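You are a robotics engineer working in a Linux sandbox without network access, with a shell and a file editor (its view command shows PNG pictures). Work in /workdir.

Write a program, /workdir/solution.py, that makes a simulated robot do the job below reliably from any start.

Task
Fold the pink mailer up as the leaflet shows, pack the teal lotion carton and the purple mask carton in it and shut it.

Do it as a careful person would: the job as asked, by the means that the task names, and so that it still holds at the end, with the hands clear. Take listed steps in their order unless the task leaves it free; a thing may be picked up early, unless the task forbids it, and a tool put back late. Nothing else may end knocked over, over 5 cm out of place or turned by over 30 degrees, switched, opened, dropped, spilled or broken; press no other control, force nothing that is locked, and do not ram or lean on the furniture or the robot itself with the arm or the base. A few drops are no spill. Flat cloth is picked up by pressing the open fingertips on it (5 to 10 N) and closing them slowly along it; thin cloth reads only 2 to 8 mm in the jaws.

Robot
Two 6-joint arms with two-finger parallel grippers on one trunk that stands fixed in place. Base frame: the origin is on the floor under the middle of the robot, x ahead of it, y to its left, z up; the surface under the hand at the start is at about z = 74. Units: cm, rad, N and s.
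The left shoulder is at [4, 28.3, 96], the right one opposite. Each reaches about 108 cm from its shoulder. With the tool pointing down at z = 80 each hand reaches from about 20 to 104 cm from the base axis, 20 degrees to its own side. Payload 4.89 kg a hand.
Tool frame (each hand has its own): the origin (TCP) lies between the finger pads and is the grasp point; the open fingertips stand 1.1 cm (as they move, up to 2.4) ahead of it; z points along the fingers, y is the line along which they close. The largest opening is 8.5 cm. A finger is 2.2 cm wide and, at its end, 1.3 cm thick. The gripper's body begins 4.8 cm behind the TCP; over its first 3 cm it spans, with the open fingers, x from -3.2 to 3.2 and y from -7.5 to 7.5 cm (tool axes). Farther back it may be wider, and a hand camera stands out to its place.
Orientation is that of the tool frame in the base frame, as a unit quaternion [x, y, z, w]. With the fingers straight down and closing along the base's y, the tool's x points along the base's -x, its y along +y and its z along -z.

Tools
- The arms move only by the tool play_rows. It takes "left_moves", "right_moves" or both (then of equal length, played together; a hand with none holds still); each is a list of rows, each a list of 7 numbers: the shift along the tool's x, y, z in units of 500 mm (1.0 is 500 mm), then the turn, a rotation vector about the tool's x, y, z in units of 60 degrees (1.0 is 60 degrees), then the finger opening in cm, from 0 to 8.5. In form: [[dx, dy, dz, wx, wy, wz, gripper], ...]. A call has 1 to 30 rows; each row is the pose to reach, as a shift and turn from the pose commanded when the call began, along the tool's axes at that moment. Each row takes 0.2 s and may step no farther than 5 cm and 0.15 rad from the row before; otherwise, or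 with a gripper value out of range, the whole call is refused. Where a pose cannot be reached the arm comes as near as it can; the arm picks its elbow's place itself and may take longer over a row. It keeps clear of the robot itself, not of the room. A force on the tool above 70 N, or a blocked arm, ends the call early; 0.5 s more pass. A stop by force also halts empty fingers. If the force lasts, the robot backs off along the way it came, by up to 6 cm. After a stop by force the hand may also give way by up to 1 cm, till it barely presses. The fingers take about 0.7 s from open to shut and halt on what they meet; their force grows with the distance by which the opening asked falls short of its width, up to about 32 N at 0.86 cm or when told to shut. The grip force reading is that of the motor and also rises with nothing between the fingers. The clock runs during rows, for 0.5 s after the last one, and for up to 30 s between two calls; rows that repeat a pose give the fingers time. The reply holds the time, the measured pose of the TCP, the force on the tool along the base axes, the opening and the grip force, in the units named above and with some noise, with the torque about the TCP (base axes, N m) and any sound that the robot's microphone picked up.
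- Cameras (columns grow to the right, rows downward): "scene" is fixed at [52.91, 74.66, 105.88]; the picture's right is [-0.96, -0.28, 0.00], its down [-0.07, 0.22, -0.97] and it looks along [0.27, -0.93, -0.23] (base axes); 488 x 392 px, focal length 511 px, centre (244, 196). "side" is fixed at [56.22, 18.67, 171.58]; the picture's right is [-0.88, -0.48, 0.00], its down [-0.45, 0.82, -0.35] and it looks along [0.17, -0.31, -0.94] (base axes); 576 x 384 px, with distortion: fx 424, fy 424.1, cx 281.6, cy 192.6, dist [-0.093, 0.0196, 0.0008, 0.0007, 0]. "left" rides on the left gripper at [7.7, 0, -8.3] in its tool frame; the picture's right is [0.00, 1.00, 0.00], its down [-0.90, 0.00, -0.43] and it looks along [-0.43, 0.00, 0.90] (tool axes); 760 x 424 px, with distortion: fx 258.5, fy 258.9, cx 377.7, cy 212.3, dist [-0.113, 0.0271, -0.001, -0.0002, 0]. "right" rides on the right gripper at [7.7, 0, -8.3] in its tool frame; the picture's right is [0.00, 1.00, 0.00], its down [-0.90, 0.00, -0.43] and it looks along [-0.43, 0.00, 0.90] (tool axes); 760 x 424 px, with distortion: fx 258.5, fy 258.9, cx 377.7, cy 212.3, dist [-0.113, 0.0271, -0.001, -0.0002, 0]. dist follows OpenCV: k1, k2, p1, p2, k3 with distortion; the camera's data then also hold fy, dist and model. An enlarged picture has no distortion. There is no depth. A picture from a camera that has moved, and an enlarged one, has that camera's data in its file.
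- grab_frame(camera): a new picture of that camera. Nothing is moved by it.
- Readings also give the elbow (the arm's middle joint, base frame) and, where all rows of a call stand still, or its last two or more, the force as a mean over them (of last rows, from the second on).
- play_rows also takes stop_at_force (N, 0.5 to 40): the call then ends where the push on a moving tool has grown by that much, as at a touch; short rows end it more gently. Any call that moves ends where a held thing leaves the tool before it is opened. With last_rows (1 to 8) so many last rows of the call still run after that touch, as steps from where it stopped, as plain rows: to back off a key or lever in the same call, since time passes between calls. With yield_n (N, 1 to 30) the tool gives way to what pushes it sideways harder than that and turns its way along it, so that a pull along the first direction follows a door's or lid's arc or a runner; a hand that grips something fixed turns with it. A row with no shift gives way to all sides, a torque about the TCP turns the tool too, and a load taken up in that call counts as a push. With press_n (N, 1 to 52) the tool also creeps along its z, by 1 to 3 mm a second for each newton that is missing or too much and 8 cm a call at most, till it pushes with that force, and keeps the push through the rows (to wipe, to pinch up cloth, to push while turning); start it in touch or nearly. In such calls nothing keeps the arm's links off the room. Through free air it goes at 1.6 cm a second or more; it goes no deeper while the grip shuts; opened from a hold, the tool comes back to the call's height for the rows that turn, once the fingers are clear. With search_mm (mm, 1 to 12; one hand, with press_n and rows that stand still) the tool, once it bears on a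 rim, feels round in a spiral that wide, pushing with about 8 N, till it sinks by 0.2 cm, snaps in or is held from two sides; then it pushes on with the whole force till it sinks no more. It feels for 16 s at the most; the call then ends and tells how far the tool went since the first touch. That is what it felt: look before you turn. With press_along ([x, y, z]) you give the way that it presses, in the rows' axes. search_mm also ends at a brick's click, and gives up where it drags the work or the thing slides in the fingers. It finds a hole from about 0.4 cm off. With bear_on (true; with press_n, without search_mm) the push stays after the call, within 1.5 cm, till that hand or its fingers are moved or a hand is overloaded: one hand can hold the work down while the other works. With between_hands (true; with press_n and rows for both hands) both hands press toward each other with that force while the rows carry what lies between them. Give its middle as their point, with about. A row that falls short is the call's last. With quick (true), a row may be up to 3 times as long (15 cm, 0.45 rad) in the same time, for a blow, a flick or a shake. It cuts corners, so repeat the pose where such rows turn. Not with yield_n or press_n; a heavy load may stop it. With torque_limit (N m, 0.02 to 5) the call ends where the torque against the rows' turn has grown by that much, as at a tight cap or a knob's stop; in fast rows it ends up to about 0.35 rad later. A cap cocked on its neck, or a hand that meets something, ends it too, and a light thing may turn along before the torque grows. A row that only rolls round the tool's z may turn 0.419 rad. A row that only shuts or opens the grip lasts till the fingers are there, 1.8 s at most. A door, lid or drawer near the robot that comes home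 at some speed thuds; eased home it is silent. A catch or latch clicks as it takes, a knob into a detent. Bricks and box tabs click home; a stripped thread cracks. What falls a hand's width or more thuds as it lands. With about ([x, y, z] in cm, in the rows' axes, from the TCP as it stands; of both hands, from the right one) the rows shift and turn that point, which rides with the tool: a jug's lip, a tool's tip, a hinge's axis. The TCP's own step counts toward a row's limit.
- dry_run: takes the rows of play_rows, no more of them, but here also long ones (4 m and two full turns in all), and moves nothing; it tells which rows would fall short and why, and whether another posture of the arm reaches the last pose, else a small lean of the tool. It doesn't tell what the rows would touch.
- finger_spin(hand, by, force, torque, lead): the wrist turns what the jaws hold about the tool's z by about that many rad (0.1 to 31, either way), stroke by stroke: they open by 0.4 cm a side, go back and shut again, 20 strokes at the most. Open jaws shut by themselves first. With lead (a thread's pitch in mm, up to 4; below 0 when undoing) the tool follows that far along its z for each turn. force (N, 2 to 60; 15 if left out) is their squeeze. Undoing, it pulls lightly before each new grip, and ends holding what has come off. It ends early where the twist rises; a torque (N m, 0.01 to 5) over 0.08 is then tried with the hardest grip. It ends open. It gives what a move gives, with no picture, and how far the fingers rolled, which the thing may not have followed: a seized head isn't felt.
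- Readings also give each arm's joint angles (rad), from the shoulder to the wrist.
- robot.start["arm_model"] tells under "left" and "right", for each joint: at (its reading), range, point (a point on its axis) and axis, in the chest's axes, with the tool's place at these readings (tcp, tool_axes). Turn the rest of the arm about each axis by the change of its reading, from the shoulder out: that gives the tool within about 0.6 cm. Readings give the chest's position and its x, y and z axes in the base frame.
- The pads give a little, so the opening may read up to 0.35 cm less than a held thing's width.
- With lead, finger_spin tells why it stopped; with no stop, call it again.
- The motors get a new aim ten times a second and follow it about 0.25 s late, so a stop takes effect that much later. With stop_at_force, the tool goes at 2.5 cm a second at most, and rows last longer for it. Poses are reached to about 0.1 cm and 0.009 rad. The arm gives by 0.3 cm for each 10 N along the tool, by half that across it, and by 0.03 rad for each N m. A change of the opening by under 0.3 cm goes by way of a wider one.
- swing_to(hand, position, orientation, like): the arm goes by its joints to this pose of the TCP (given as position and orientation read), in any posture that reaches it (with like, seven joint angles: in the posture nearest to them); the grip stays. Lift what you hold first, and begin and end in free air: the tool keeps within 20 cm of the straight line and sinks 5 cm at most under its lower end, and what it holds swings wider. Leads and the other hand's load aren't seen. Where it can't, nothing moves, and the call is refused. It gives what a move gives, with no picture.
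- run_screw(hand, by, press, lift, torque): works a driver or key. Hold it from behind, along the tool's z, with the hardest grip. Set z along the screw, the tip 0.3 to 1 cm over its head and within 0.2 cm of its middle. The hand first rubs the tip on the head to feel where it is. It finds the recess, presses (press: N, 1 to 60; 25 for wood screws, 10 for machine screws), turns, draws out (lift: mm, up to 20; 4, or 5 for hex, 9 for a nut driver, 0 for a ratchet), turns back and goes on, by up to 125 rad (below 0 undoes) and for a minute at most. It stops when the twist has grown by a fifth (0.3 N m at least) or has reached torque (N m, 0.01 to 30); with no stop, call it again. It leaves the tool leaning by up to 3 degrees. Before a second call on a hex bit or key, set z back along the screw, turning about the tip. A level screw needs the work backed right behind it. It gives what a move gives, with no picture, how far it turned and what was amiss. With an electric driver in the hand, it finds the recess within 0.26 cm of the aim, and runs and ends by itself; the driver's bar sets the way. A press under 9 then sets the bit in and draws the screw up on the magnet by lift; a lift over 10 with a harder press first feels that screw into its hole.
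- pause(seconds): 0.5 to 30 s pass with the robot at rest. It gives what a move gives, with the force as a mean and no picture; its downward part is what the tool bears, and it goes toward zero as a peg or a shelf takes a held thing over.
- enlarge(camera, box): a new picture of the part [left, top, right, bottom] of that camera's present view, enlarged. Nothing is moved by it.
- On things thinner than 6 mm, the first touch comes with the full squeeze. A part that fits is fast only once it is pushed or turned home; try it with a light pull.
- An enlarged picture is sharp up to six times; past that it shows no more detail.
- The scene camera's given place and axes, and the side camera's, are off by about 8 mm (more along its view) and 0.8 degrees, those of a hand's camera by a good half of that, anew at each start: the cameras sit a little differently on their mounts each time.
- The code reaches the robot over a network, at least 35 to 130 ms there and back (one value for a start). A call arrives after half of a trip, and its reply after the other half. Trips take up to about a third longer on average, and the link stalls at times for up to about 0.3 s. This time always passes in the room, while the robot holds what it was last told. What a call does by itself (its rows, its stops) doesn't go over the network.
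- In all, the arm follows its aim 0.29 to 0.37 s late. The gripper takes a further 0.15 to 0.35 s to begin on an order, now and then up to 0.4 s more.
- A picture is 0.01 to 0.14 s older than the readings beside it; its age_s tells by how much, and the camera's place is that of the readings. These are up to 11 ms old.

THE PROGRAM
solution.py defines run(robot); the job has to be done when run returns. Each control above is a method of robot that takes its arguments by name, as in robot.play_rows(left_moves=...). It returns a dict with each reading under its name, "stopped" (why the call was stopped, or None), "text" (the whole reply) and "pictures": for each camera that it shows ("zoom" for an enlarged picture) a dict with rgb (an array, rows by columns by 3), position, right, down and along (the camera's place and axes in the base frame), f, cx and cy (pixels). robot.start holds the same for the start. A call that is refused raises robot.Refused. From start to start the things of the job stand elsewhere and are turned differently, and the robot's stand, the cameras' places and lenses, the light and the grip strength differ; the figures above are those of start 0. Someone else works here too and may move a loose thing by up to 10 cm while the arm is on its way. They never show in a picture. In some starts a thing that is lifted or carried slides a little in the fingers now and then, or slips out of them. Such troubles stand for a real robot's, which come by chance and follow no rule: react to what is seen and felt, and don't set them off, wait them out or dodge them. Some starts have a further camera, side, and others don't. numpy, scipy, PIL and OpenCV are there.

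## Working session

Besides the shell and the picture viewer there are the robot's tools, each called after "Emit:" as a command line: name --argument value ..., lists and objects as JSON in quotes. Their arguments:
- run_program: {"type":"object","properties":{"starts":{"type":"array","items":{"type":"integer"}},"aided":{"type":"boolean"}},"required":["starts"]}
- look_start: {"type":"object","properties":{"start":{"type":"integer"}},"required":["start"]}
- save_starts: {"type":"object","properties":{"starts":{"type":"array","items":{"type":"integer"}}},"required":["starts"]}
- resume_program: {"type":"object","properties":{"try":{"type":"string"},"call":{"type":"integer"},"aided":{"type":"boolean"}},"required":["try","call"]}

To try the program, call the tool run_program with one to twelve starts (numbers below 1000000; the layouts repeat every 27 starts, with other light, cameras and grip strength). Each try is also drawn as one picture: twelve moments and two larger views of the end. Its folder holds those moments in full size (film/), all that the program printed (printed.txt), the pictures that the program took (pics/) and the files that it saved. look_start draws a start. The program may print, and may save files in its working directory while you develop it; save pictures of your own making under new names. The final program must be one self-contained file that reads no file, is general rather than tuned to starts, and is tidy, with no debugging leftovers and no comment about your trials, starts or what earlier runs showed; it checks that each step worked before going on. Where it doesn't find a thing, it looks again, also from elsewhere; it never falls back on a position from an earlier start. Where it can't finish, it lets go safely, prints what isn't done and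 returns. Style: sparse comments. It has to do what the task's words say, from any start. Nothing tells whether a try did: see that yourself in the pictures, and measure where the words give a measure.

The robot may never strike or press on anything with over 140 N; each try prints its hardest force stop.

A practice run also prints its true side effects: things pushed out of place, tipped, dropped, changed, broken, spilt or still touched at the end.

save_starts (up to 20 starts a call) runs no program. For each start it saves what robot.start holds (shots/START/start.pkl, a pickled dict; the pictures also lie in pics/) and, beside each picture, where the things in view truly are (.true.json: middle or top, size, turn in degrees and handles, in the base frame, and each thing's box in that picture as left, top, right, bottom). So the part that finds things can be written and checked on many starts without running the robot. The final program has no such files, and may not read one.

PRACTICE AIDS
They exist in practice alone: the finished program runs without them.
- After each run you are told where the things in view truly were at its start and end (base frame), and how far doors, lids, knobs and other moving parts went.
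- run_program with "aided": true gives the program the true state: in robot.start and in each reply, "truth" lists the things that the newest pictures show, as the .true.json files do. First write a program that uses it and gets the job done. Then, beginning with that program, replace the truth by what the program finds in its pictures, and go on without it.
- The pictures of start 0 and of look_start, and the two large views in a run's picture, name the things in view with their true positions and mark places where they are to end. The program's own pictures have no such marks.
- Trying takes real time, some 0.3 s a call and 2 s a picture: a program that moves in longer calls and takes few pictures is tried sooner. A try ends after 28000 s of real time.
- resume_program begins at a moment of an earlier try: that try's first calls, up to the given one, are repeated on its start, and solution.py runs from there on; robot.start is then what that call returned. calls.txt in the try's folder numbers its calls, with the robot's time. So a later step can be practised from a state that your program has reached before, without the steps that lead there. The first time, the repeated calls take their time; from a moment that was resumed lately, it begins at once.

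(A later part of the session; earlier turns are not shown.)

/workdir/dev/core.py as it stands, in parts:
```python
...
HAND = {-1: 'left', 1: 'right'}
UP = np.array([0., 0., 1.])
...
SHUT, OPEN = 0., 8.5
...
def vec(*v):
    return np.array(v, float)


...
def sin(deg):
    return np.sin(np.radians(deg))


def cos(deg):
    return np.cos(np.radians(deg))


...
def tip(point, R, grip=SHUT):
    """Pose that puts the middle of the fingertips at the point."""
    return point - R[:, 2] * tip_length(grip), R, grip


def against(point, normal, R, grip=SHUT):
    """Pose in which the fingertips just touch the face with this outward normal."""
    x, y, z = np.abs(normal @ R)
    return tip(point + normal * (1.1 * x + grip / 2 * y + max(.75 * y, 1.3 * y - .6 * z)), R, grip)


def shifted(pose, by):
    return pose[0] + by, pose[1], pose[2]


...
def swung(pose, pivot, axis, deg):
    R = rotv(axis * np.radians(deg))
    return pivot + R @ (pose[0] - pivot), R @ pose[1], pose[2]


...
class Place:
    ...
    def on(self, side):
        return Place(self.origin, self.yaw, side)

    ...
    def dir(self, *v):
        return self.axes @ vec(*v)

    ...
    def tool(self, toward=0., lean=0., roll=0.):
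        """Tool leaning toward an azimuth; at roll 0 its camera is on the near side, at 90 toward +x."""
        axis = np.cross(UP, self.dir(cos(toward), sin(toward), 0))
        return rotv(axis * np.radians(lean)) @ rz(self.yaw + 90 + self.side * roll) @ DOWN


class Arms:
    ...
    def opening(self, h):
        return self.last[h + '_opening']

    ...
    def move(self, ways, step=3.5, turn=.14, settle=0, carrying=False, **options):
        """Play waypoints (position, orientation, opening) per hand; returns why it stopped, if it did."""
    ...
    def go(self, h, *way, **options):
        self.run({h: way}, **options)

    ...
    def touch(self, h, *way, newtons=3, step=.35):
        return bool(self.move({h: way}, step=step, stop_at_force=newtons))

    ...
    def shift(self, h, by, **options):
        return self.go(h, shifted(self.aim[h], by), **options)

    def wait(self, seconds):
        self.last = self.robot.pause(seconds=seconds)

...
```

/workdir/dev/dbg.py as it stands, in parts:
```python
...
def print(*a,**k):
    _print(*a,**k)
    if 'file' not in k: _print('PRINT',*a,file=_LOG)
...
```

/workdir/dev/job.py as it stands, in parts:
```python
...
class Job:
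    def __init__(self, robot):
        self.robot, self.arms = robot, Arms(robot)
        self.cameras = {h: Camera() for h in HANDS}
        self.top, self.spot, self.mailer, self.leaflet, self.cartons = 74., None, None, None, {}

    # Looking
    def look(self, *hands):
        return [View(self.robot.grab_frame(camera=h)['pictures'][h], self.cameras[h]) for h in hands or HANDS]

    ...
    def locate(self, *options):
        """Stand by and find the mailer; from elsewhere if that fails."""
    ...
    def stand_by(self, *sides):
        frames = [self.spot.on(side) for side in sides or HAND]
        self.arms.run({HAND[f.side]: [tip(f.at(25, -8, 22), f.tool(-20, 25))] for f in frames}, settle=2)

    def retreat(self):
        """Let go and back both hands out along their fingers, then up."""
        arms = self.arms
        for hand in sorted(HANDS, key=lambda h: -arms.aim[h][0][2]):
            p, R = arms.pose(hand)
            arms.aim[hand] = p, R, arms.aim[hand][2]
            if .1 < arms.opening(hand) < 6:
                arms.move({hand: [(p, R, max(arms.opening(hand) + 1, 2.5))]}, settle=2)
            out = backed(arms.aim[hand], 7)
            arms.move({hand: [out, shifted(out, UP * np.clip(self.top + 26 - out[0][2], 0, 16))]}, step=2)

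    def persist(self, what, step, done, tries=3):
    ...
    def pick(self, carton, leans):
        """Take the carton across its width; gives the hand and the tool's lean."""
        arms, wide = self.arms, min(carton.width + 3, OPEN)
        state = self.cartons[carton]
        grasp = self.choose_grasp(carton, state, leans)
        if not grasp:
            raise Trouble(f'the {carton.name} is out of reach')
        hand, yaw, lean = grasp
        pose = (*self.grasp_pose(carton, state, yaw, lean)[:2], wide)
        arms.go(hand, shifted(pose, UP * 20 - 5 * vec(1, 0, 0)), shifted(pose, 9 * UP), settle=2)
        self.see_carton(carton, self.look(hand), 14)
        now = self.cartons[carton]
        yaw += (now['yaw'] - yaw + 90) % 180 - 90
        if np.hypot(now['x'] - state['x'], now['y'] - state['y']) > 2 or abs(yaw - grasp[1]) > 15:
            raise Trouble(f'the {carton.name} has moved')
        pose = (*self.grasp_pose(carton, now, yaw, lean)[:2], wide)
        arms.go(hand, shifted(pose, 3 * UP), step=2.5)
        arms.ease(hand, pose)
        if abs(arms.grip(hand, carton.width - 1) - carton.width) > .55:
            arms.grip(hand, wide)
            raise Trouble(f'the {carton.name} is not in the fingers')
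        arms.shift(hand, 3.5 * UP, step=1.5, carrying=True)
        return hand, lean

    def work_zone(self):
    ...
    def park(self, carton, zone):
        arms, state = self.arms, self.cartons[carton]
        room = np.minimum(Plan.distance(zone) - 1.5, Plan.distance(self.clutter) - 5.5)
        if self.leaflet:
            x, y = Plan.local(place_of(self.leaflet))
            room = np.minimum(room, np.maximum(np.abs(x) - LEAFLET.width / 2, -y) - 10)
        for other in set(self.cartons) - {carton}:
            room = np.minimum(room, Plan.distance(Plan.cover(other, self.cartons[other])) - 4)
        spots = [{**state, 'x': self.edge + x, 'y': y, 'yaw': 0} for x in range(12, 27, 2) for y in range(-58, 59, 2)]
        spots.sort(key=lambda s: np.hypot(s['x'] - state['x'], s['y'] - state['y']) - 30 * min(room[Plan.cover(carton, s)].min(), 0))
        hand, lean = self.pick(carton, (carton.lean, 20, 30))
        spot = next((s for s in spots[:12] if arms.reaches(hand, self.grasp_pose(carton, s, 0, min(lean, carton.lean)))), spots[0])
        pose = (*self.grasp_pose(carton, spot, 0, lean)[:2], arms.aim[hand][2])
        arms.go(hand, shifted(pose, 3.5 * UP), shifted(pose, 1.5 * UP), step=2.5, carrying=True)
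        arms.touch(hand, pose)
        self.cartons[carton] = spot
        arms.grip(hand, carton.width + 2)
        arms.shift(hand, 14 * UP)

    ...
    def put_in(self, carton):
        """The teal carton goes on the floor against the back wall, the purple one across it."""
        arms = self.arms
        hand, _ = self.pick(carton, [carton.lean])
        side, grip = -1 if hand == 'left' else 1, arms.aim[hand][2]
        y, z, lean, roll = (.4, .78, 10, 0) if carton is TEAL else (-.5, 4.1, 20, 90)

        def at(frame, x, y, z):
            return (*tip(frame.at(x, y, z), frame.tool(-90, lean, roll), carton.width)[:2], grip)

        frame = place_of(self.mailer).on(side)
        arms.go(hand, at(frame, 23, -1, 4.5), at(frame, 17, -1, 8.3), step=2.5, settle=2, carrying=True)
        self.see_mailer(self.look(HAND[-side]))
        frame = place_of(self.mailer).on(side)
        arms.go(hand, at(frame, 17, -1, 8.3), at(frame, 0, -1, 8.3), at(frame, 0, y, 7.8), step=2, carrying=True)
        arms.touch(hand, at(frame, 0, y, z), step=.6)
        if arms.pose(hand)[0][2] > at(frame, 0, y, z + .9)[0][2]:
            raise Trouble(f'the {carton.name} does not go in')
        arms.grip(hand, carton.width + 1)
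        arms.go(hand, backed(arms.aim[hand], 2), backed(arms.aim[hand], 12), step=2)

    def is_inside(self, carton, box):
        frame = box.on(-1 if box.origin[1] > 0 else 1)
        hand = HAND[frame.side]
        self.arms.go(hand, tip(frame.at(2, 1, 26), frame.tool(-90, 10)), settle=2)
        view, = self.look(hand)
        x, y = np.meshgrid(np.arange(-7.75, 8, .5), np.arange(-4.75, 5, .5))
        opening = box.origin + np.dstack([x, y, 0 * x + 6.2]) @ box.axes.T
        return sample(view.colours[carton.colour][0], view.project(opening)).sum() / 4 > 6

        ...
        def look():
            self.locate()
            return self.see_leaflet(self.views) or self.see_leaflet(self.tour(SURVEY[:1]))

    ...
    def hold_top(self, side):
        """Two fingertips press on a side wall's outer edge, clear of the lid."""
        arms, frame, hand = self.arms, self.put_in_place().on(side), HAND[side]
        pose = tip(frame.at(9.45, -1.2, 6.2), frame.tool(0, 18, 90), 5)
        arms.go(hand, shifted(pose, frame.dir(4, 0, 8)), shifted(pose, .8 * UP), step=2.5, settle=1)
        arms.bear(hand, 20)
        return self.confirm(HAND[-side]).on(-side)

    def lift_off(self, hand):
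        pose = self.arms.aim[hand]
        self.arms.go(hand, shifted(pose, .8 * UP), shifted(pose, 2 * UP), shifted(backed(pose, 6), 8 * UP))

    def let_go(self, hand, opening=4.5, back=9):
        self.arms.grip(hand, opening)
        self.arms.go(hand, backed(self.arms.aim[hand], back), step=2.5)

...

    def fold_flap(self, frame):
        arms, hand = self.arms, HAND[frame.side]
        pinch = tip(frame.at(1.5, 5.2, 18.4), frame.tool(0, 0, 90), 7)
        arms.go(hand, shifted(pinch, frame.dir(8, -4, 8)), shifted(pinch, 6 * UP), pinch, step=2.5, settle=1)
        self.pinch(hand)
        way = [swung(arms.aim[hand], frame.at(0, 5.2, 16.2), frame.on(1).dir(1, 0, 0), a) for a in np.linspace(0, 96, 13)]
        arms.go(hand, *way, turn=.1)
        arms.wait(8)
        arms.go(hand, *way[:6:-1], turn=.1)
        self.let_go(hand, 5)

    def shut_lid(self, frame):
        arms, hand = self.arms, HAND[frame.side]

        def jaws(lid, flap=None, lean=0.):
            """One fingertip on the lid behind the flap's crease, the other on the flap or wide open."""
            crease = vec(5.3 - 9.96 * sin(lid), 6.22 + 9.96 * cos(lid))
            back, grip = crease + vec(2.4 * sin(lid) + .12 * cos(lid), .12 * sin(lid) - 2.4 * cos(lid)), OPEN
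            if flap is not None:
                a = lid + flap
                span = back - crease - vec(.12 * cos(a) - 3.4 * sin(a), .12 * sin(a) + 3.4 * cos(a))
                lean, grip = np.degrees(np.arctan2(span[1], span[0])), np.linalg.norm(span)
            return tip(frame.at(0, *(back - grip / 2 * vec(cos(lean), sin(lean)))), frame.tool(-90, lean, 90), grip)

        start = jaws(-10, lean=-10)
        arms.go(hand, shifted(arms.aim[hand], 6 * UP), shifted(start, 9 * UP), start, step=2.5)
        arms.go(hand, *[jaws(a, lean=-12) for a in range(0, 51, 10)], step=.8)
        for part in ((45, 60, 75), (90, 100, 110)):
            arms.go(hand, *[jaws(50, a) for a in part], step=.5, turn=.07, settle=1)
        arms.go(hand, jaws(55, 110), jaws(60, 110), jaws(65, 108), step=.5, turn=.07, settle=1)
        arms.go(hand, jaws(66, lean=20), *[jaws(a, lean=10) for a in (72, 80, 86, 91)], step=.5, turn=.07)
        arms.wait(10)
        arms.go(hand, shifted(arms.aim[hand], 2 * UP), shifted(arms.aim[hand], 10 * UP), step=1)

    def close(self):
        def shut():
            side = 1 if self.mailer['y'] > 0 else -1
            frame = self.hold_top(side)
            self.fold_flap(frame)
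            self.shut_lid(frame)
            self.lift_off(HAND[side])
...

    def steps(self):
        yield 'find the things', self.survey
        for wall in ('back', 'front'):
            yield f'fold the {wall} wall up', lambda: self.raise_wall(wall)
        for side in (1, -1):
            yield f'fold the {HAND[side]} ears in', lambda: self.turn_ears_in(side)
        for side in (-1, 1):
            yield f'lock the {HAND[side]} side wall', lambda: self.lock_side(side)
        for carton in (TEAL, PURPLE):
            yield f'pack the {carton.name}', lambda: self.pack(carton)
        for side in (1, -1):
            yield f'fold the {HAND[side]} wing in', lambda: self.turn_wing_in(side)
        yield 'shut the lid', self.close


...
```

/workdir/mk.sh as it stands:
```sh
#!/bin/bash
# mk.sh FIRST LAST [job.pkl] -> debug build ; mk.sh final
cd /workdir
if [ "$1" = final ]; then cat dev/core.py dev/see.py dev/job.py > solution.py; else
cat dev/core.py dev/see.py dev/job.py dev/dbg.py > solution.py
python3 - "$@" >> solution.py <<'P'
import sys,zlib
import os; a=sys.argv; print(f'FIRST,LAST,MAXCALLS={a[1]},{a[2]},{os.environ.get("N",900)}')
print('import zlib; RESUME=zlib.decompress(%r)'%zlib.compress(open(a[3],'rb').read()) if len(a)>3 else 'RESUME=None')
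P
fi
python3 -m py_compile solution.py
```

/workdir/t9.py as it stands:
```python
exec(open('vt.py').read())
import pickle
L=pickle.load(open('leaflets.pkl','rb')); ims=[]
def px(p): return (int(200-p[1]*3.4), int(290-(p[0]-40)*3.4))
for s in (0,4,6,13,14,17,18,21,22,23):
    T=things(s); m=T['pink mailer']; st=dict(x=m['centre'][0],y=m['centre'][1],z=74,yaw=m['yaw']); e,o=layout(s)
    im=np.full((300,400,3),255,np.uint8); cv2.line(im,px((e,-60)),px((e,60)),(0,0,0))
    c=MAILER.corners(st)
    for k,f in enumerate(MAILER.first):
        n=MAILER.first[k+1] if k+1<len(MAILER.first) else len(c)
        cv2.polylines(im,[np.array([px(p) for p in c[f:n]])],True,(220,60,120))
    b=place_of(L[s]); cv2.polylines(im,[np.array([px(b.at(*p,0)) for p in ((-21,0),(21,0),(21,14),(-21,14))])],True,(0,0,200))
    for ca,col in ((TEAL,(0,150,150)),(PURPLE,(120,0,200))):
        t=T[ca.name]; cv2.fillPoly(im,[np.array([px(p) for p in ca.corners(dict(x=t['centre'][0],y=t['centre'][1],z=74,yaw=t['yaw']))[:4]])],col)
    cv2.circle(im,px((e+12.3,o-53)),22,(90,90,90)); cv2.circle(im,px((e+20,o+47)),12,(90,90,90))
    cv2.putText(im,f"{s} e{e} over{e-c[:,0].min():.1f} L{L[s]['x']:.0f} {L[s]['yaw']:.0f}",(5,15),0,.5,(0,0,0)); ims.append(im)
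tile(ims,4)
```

```bash
cd /workdir; cat > rel.py <<'E'
import sys,re,numpy as np
for d in sys.argv[1:]:
    m=None; t=0; print(d); last=None
    for l in open(d+'/log.txt'):
        r=re.match(r'#(\d+) t(\d+) (\S+)',l)
        if r: t=r.group(1,2)
        r=re.match(r'  SEE True n\d.*s \[(\S+) (\S+)\] (\S+)',l)
        if r: m=list(map(float,r.groups()))
        r=re.match(r'   TRUE .*? t\d+ (.*)',l)
        if r: ang=r.group(1)
        r=re.match(r'  LEAF True \[(\S+)\] \[(\S+) (\S+)\] (\S+)\s+(.*)',l)
        if r and m:
            x,y,a=map(float,r.groups()[1:4]); c,s=np.cos(np.radians(a)),np.sin(np.radians(a)); dx,dy=m[0]-x,m[1]-y
            o=f'  L[{x:.0f} {y:.0f} {a:.0f}] rel [{c*dx+s*dy:.1f} {-s*dx+c*dy:.1f}] {(m[2]-a+180)%360-180:.1f} {r.group(5)} {ang}'
            if o!=last: print(t,o)
            last=o
E
python3 rel.py runs/044_start{0,4,13,17,21,22} | awk 'NR%1==0' | cut -c1-120 | awk '/^runs/{n=0} {n++; if(n<16) print}'
```

```text
runs/044_start0
('10', '28')   L[100 -1 -89] rel [4.1 -22.5] 27.5 [-3.4  3.8] 
('21', '46')   L[93 -0 -89] rel [4.5 -22.5] 27.7 [-3.   3.8] 
('24', '51')   L[92 -0 -90] rel [4.4 -22.4] 27.8 [-3.2  3.8] 
('35', '67')   L[91 -0 -90] rel [4.6 -22.6] 27.5 [-2.9  3.7] 
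('46', '82')   L[90 -1 -90] rel [4.5 -22.4] 27.5 [-3.   3.9] 
('57', '98')   L[90 -1 -90] rel [4.5 -22.5] 26.8 [-2.8  3.8] 
('68', '114')   L[90 -1 -91] rel [4.2 -22.4] 26.4 [-3.   3.9] 
('78', '130')   L[90 -1 -91] rel [4.0 -22.4] 25.7 [-3.  4.] 
('89', '146')   L[90 -1 -91] rel [4.1 -22.5] 25.5 [-2.8  3.9] 
('100', '161')   L[90 -1 -91] rel [3.8 -22.5] 25.1 [-3.  4.] 
('105', '167')   L[90 -1 -91] rel [3.6 -22.5] 24.7 [-3.  4.] lbe=1
('116', '183')   L[90 -1 -91] rel [3.7 -22.6] 24.4 [-2.8  4. ] lbe=1
('127', '199')   L[90 -1 -91] rel [3.4 -22.5] 23.9 [-3.1  4.1] 
('138', '216')   L[90 -1 -90] rel [3.2 -22.7] 23.1 [-2.9  4. ] lbe=1
runs/044_start4
('10', '25')   L[93 -17 -88] rel [-12.7 -17.4] 66.9 [-6.6  4.1] F=1 rt=1 ri=1
('21', '42')   L[89 -16 -85] rel [-12.5 -17.1] 68.4 [-6.6  4.6] rfe=1 lfe=1
('31', '55')   L[88 -16 -84] rel [-12.2 -16.6] 68.8 [-6.3  5.1] 
('42', '70')   L[88 -16 -82] rel [-12.1 -16.7] 69.8 [-6.4  5. ] F=1 B=-1 rt=4
('52', '83')   L[88 -16 -81] rel [-11.4 -16.6] 71.3 [-6.1  5.2] F=1 B=-1 rt=4
('62', '98')   L[88 -16 -82] rel [-8.8 -16.5] 79.9 [-5.9  5.5] F=1 B=-1 rt=4
('73', '114')   L[87 -15 -84] rel [-6.9 -16.3] 87.4 [-6.1  5.3] rfe=1 lfe=1 ro=1 rt=3 ri=2
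('92', '152')   L[95 -15 -88] rel [-6.3 -16.1] 89.3 [-6.1  5.4] rfe=1 ro=1 rt=3 ri=2
('103', '169')   L[84 -15 -89] rel [-6.3 -16.1] 89.6 [-6.2  5.4] rt=15 ri=2
('114', '183')   L[83 -15 -89] rel [-6.0 -15.7] 89.3 [-5.8  5.8] rt=15 ri=2
('119', '188')   L[83 -15 -89] rel [-6.0 -15.7] 89.2 [-5.8  5.8] rt=15 ri=2
('130', '204')   L[84 -16 -89] rel [-6.3 -16.0] 89.6 [-6.2  5.5] rt=15 ri=6
('141', '218')   L[83 -15 -89] rel [-6.0 -15.7] 89.3 [-5.8  5.8] rt=15 ri=6
('152', '234')   L[84 -16 -89] rel [-6.3 -16.0] 89.6 [-6.2  5.5] rt=15 ri=6
runs/044_start13
('10', '32')   L[97 10 -89] rel [9.9 -20.1] -36.9 [16.4  4.7] 
('21', '50')   L[86 5 -101] rel [10.5 -20.0] -34.8 [16.5  5.2] 
('32', '66')   L[86 5 -102] rel [10.9 -19.7] -34.2 [16.5  5.6] 
('42', '82')   L[86 5 -102] rel [11.1 -19.7] -33.7 [16.5  5.6] 
('53', '98')   L[87 5 -105] rel [11.6 -20.3] -31.7 [16.8  5.4] rbe=1 ro=1 rw=1
('64', '114')   L[87 5 -105] rel [11.3 -19.9] -32.8 [16.5  5.6] rbe=1 rw=1
('75', '131')   L[88 4 -108] rel [12.1 -20.4] -30.5 [16.8  5.5] rbe=1 ro=1 rw=1
('86', '146')   L[87 5 -107] rel [11.9 -19.9] -31.2 [16.7  5.9] T=2 rbe=1 rw=1
('96', '163')   L[87 5 -107] rel [12.2 -19.9] -30.4 [16.7  6. ] T=2 rbe=1 rw=1
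('101', '168')   L[87 5 -107] rel [12.2 -19.9] -30.3 [16.7  6. ] T=2 rbe=1 rw=1
('112', '183')   L[88 4 -108] rel [12.7 -19.9] -28.9 [16.7  6.1] rbe=1 rw=1
('123', '199')   L[88 4 -110] rel [13.2 -19.9] -27.8 [16.8  6.3] T=9 rbe=1 rw=1
('133', '214')   L[88 4 -110] rel [13.3 -19.8] -27.4 [16.8  6.4] T=8 rbe=1 lw=-1 rw=1
('144', '230')   L[89 4 -112] rel [14.1 -20.1] -25.0 [17.   6.4] rbe=1 rw=1
runs/044_start17
('10', '33')   L[95 -0 -102] rel [-11.0 -19.1] 21.2 [-13.9   7.7] L=-1
('21', '52')   L[85 1 -99] rel [-10.8 -19.2] 21.5 [-13.8   7.6] L=-2 lo=-2
('24', '56')   L[85 1 -99] rel [-10.9 -19.1] 21.4 [-13.9   7.7] L=-2
('35', '71')   L[84 1 -99] rel [-10.7 -19.2] 21.5 [-13.7   7.6] L=-2 lo=-2
('53', '112')   L[86 1 -98] rel [-11.0 -19.1] 21.1 [-13.9   7.7] L=-2 rfe=1
('64', '127')   L[84 1 -99] rel [-10.4 -19.2] 22.4 [-13.7   7.5] L=-1 rfe=1 lo=-2 li=1
('72', '150')   L[84 1 -98] rel [-11.0 -19.1] 21.2 [-13.9   7.7] L=-1 rfe=1 lo=-2 lw=1
('86', '169')   L[84 1 -98] rel [-11.0 -19.1] 21.1 [-13.9   7.7] L=-2 rfe=1 lo=-1 lw=1
('100', '188')   L[84 1 -98] rel [-10.9 -19.1] 21.3 [-13.8   7.7] L=-2 T=1 rfe=1 lo=-1 lw=1 rw=1
('105', '194')   L[84 1 -98] rel [-11.0 -19.2] 21.2 [-13.9   7.6] L=-2 T=1 rfe=1 lo=-1 lw=1 rw=1
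('119', '213')   L[84 1 -97] rel [-11.0 -19.1] 21.1 [-13.9   7.7] L=-2 T=1 rfe=1 lo=-1 lw=1 rw=1
('133', '232')   L[84 1 -97] rel [-11.0 -19.1] 21.1 [-13.9   7.7] L=-2 T=1 rfe=1 lo=-1 rw=1
('147', '251')   L[84 1 -97] rel [-11.0 -19.2] 21.1 [-13.9   7.6] L=-2 T=1 rfe=1 lo=-1 rw=1
('175', '289')   L[84 1 -97] rel [-11.0 -19.2] 21.0 [-13.9   7.6] L=-2 T=2 rfe=1 lo=-1 rw=1
runs/044_start21
('10', '28')   L[102 -11 -100] rel [6.4 -21.0] 61.8 [12.4  0.2] ri=1
('23', '50')   L[102 -12 -96] rel [6.1 -20.9] 61.5 [12.3  0.1] B=-1 ri=1
('35', '71')   L[103 -12 -94] rel [5.9 -21.1] 61.2 None ri=1
runs/044_start22
('19', '42')   L[103 -3 -96] rel [-0.0 -19.1] 26.8 [-6.1  7.2] ro=-1
('46', '81')   L[105 -7 -93] rel [0.7 -19.6] 27.9 [-5.7  6.6] lfe=1
('52', '93')   L[106 -8 -87] rel [0.5 -19.8] 27.0 [-5.7  6.5] lfe=1
('63', '112')   L[102 -8 -88] rel [0.4 -20.4] 26.6 [-5.8  6. ] rfe=1 lfe=1 ro=-1
('66', '116')   L[105 -8 -88] rel [0.5 -20.5] 26.1 [-5.6  5.9] lfe=1 ro=-1
('74', '127')   L[107 -8 -88] rel [0.6 -20.8] 26.1 [-5.7  5.6] ro=-1
('86', '148')   L[105 -9 -88] rel [0.7 -20.8] 25.7 [-5.5  5.6] rfe=1 lfe=1
('91', '153')   L[107 -9 -87] rel [0.5 -20.9] 25.5 [-5.6  5.6] rfe=1 lfe=1 ro=-1
('102', '173')   L[104 -9 -89] rel [0.5 -21.3] 25.1 [-5.8  5.2] lfe=1 ro=-1
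('105', '177')   L[107 -9 -87] rel [0.8 -21.5] 24.6 [-5.5  5. ] lfe=1 ro=-1
('117', '198')   L[104 -10 -91] rel [0.6 -22.4] 23.9 [-5.9  4.2] lfe=1 ro=-1
('120', '202')   L[106 -10 -89] rel [0.7 -22.2] 22.9 [-5.6  4.4] lfe=1
('132', '224')   L[102 -10 -87] rel [-0.2 -22.6] 21.6 [-6.   4.1] rfe=1 lfe=1 lbe=1
('135', '228')   L[103 -10 -88] rel [0.0 -22.5] 21.3 [-5.7  4.3] rfe=1 lfe=1 lbe=1
```

```bash
cd /workdir; python3 t9.py; ls runs/044_start4 runs/044_start4/film; ls runs/044_start4/pics | tail -3
```

```text
runs/044_start4:
calls.txt
film
film.png
job0.pkl
job1.pkl
log.txt
pics
printed.txt
solution.py

runs/044_start4/film:
00_0s.png
01_31s.png
02_55s.png
03_77s.png
04_101s.png
05_132s.png
06_157s.png
07_197s.png
08_248s.png
09_309s.png
10_385s.png
11_472s.png
371_left.png
372_right.json
372_right.png
```

View /workdir/m.png

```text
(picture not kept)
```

```bash
cd /workdir; cp dev/job.py dev/job_v44.py; python3 - <<'E'
p='dev/job.py'; s=open(p).read()
def rep(a,b):
    global s
    assert s.count(a)==1,(s.count(a),a)
    s=s.replace(a,b)
rep("""        self.top, self.spot, self.mailer, self.leaflet, self.cartons = 74., None, None, None, {}
""","""        self.top, self.cartons = 74., {}
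        self.spot = self.mailer = self.leaflet = self.taken = None
""")
rep('''        """Let go and back both hands out along their fingers, then up."""
        arms = self.arms
''','''        """Put back what was taken, let go and back both hands out along their fingers, then up."""
        arms = self.arms
        if self.taken and arms.opening(self.taken[0]) > 2.5:
            hand, pose = self.taken
            rise = max(self.top + 11 - arms.aim[hand][0][2], 0)
            arms.move({hand: [shifted(arms.aim[hand], rise * UP), shifted(pose, 10 * UP), shifted(pose, 1.5 * UP)]}, step=2)
            arms.touch(hand, pose)
        self.taken = None
''')
rep("""        arms.shift(hand, 3.5 * UP, step=1.5, carrying=True)
        return hand, lean
""","""        self.taken = hand, arms.aim[hand]
        arms.shift(hand, 3.5 * UP, step=1.5, carrying=True)
        return hand, lean
""")
rep("""        self.cartons[carton] = spot
""","""        self.cartons[carton], self.taken = spot, None
""")
rep("""        arms.grip(hand, carton.width + 1)
""","""        self.taken = None
        arms.grip(hand, carton.width + 1)
""")
rep("""        view, = self.look(hand)
""","""        view, = self.look(hand)
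        self.stand_by(frame.side)
""")
i=s.index("    def fold_flap(self, frame):"); j=s.index("    def steps(self):")
s=s[:i]+'''    def fold_flap(self, frame):
        arms, hand = self.arms, HAND[frame.side]
        pinch = tip(frame.at(1.5, 5.2, 18.4), frame.tool(0, 0, 90), 7)
        arms.go(hand, shifted(pinch, frame.dir(8, -4, 8)), shifted(pinch, 6 * UP), pinch, step=2.5, settle=1)
        self.pinch(hand)
        way = [shifted(swung(arms.aim[hand], frame.at(0, 5.2, 16.2), frame.on(1).dir(1, 0, 0), 81 * t), frame.dir(0, 2.3 * t, -.3 * t))
               for t in np.linspace(0, 1, 13)]
        arms.go(hand, *way, turn=.1)
        arms.wait(8)
        arms.go(hand, *way[:6:-1], turn=.1)
        self.let_go(hand, 5)

    def shut_lid(self, frame):
        arms, hand = self.arms, HAND[frame.side]

        def jaws(lid, flap=None, lean=0.):
            """One fingertip on the lid behind the flap's crease, the other on the flap or wide open."""
            crease = vec(5.3 - 9.96 * sin(lid), 6.22 + 9.96 * cos(lid))
            back, grip = crease + vec(2.4 * sin(lid) + .12 * cos(lid), .12 * sin(lid) - 2.4 * cos(lid)), OPEN
            if flap is not None:
                a = lid + flap
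                span = back - crease - vec(.12 * cos(a) - 3.4 * sin(a), .12 * sin(a) + 3.4 * cos(a))
                lean, grip = np.degrees(np.arctan2(span[1], span[0])), np.linalg.norm(span)
            return tip(frame.at(0, *(back - grip / 2 * vec(cos(lean), sin(lean)))), frame.tool(-90, lean, 90), grip)

        first = min(self.mailer.get('lid', 0) + self.mailer['back'] - 100, 45)
        above = shifted(jaws(first, lean=12), 8.5 * UP)
        arms.go(hand, shifted(above, frame.dir(0, -7, 2)), above, jaws(first, lean=5), step=2.5)
        arms.go(hand, *[jaws(first + (50 - first) * t, lean=5 - 20 * t) for t in np.linspace(0, 1, 7)], step=.8)
        for part in ((38, 50, 62, 75), (90, 100, 110)):
            arms.go(hand, *[jaws(50, a) for a in part], step=.5, turn=.07, settle=1)
        arms.go(hand, jaws(55, 110), jaws(60, 110), jaws(65, 108), step=.5, turn=.07, settle=1)
        arms.go(hand, jaws(66, lean=20), *[jaws(a, lean=10) for a in (72, 80, 86, 91)], step=.5, turn=.07)
        arms.wait(10)
        arms.go(hand, shifted(arms.aim[hand], 2 * UP), shifted(arms.aim[hand], 5 * UP), step=1)

    def right_front_wall(self, frame):
        """The tuck flap spreads the front wall on its way in; push it back against the flap."""
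        arms, hand = self.arms, HAND[frame.side]
        outside, home = (against(frame.at(0, y, 4.2), frame.dir(0, -1, 0), frame.tool(-90, 30)) for y in (-8.5, -5.1))
        arms.go(hand, shifted(outside, 7 * UP), outside, step=2.5)
        arms.touch(hand, home, newtons=12, step=.5)
        arms.wait(2)
        arms.go(hand, outside, shifted(outside, 9 * UP), step=1.5)

    def close(self):
        def shut():
            side = 1 if self.mailer['y'] > 0 else -1
            frame = self.hold_top(side)
            if self.mailer.get('flap', 0) < 25:
                self.fold_flap(frame)
            self.shut_lid(frame)
            self.right_front_wall(frame)
            self.lift_off(HAND[side])

        def is_shut():
            self.locate(*[{'lid': a, 'flap': b} for a, b in ((90, 88), (75, 80), (50, 55), (25, 55), (0, 55), (0, 0))])
            return self.mailer['lid'] > 84

        self.persist('shut the lid', shut, is_shut)

'''+s[j:]
open(p,'w').write(s)
E
N=400 ./mk.sh 0 11
```

```text
(no output)
```

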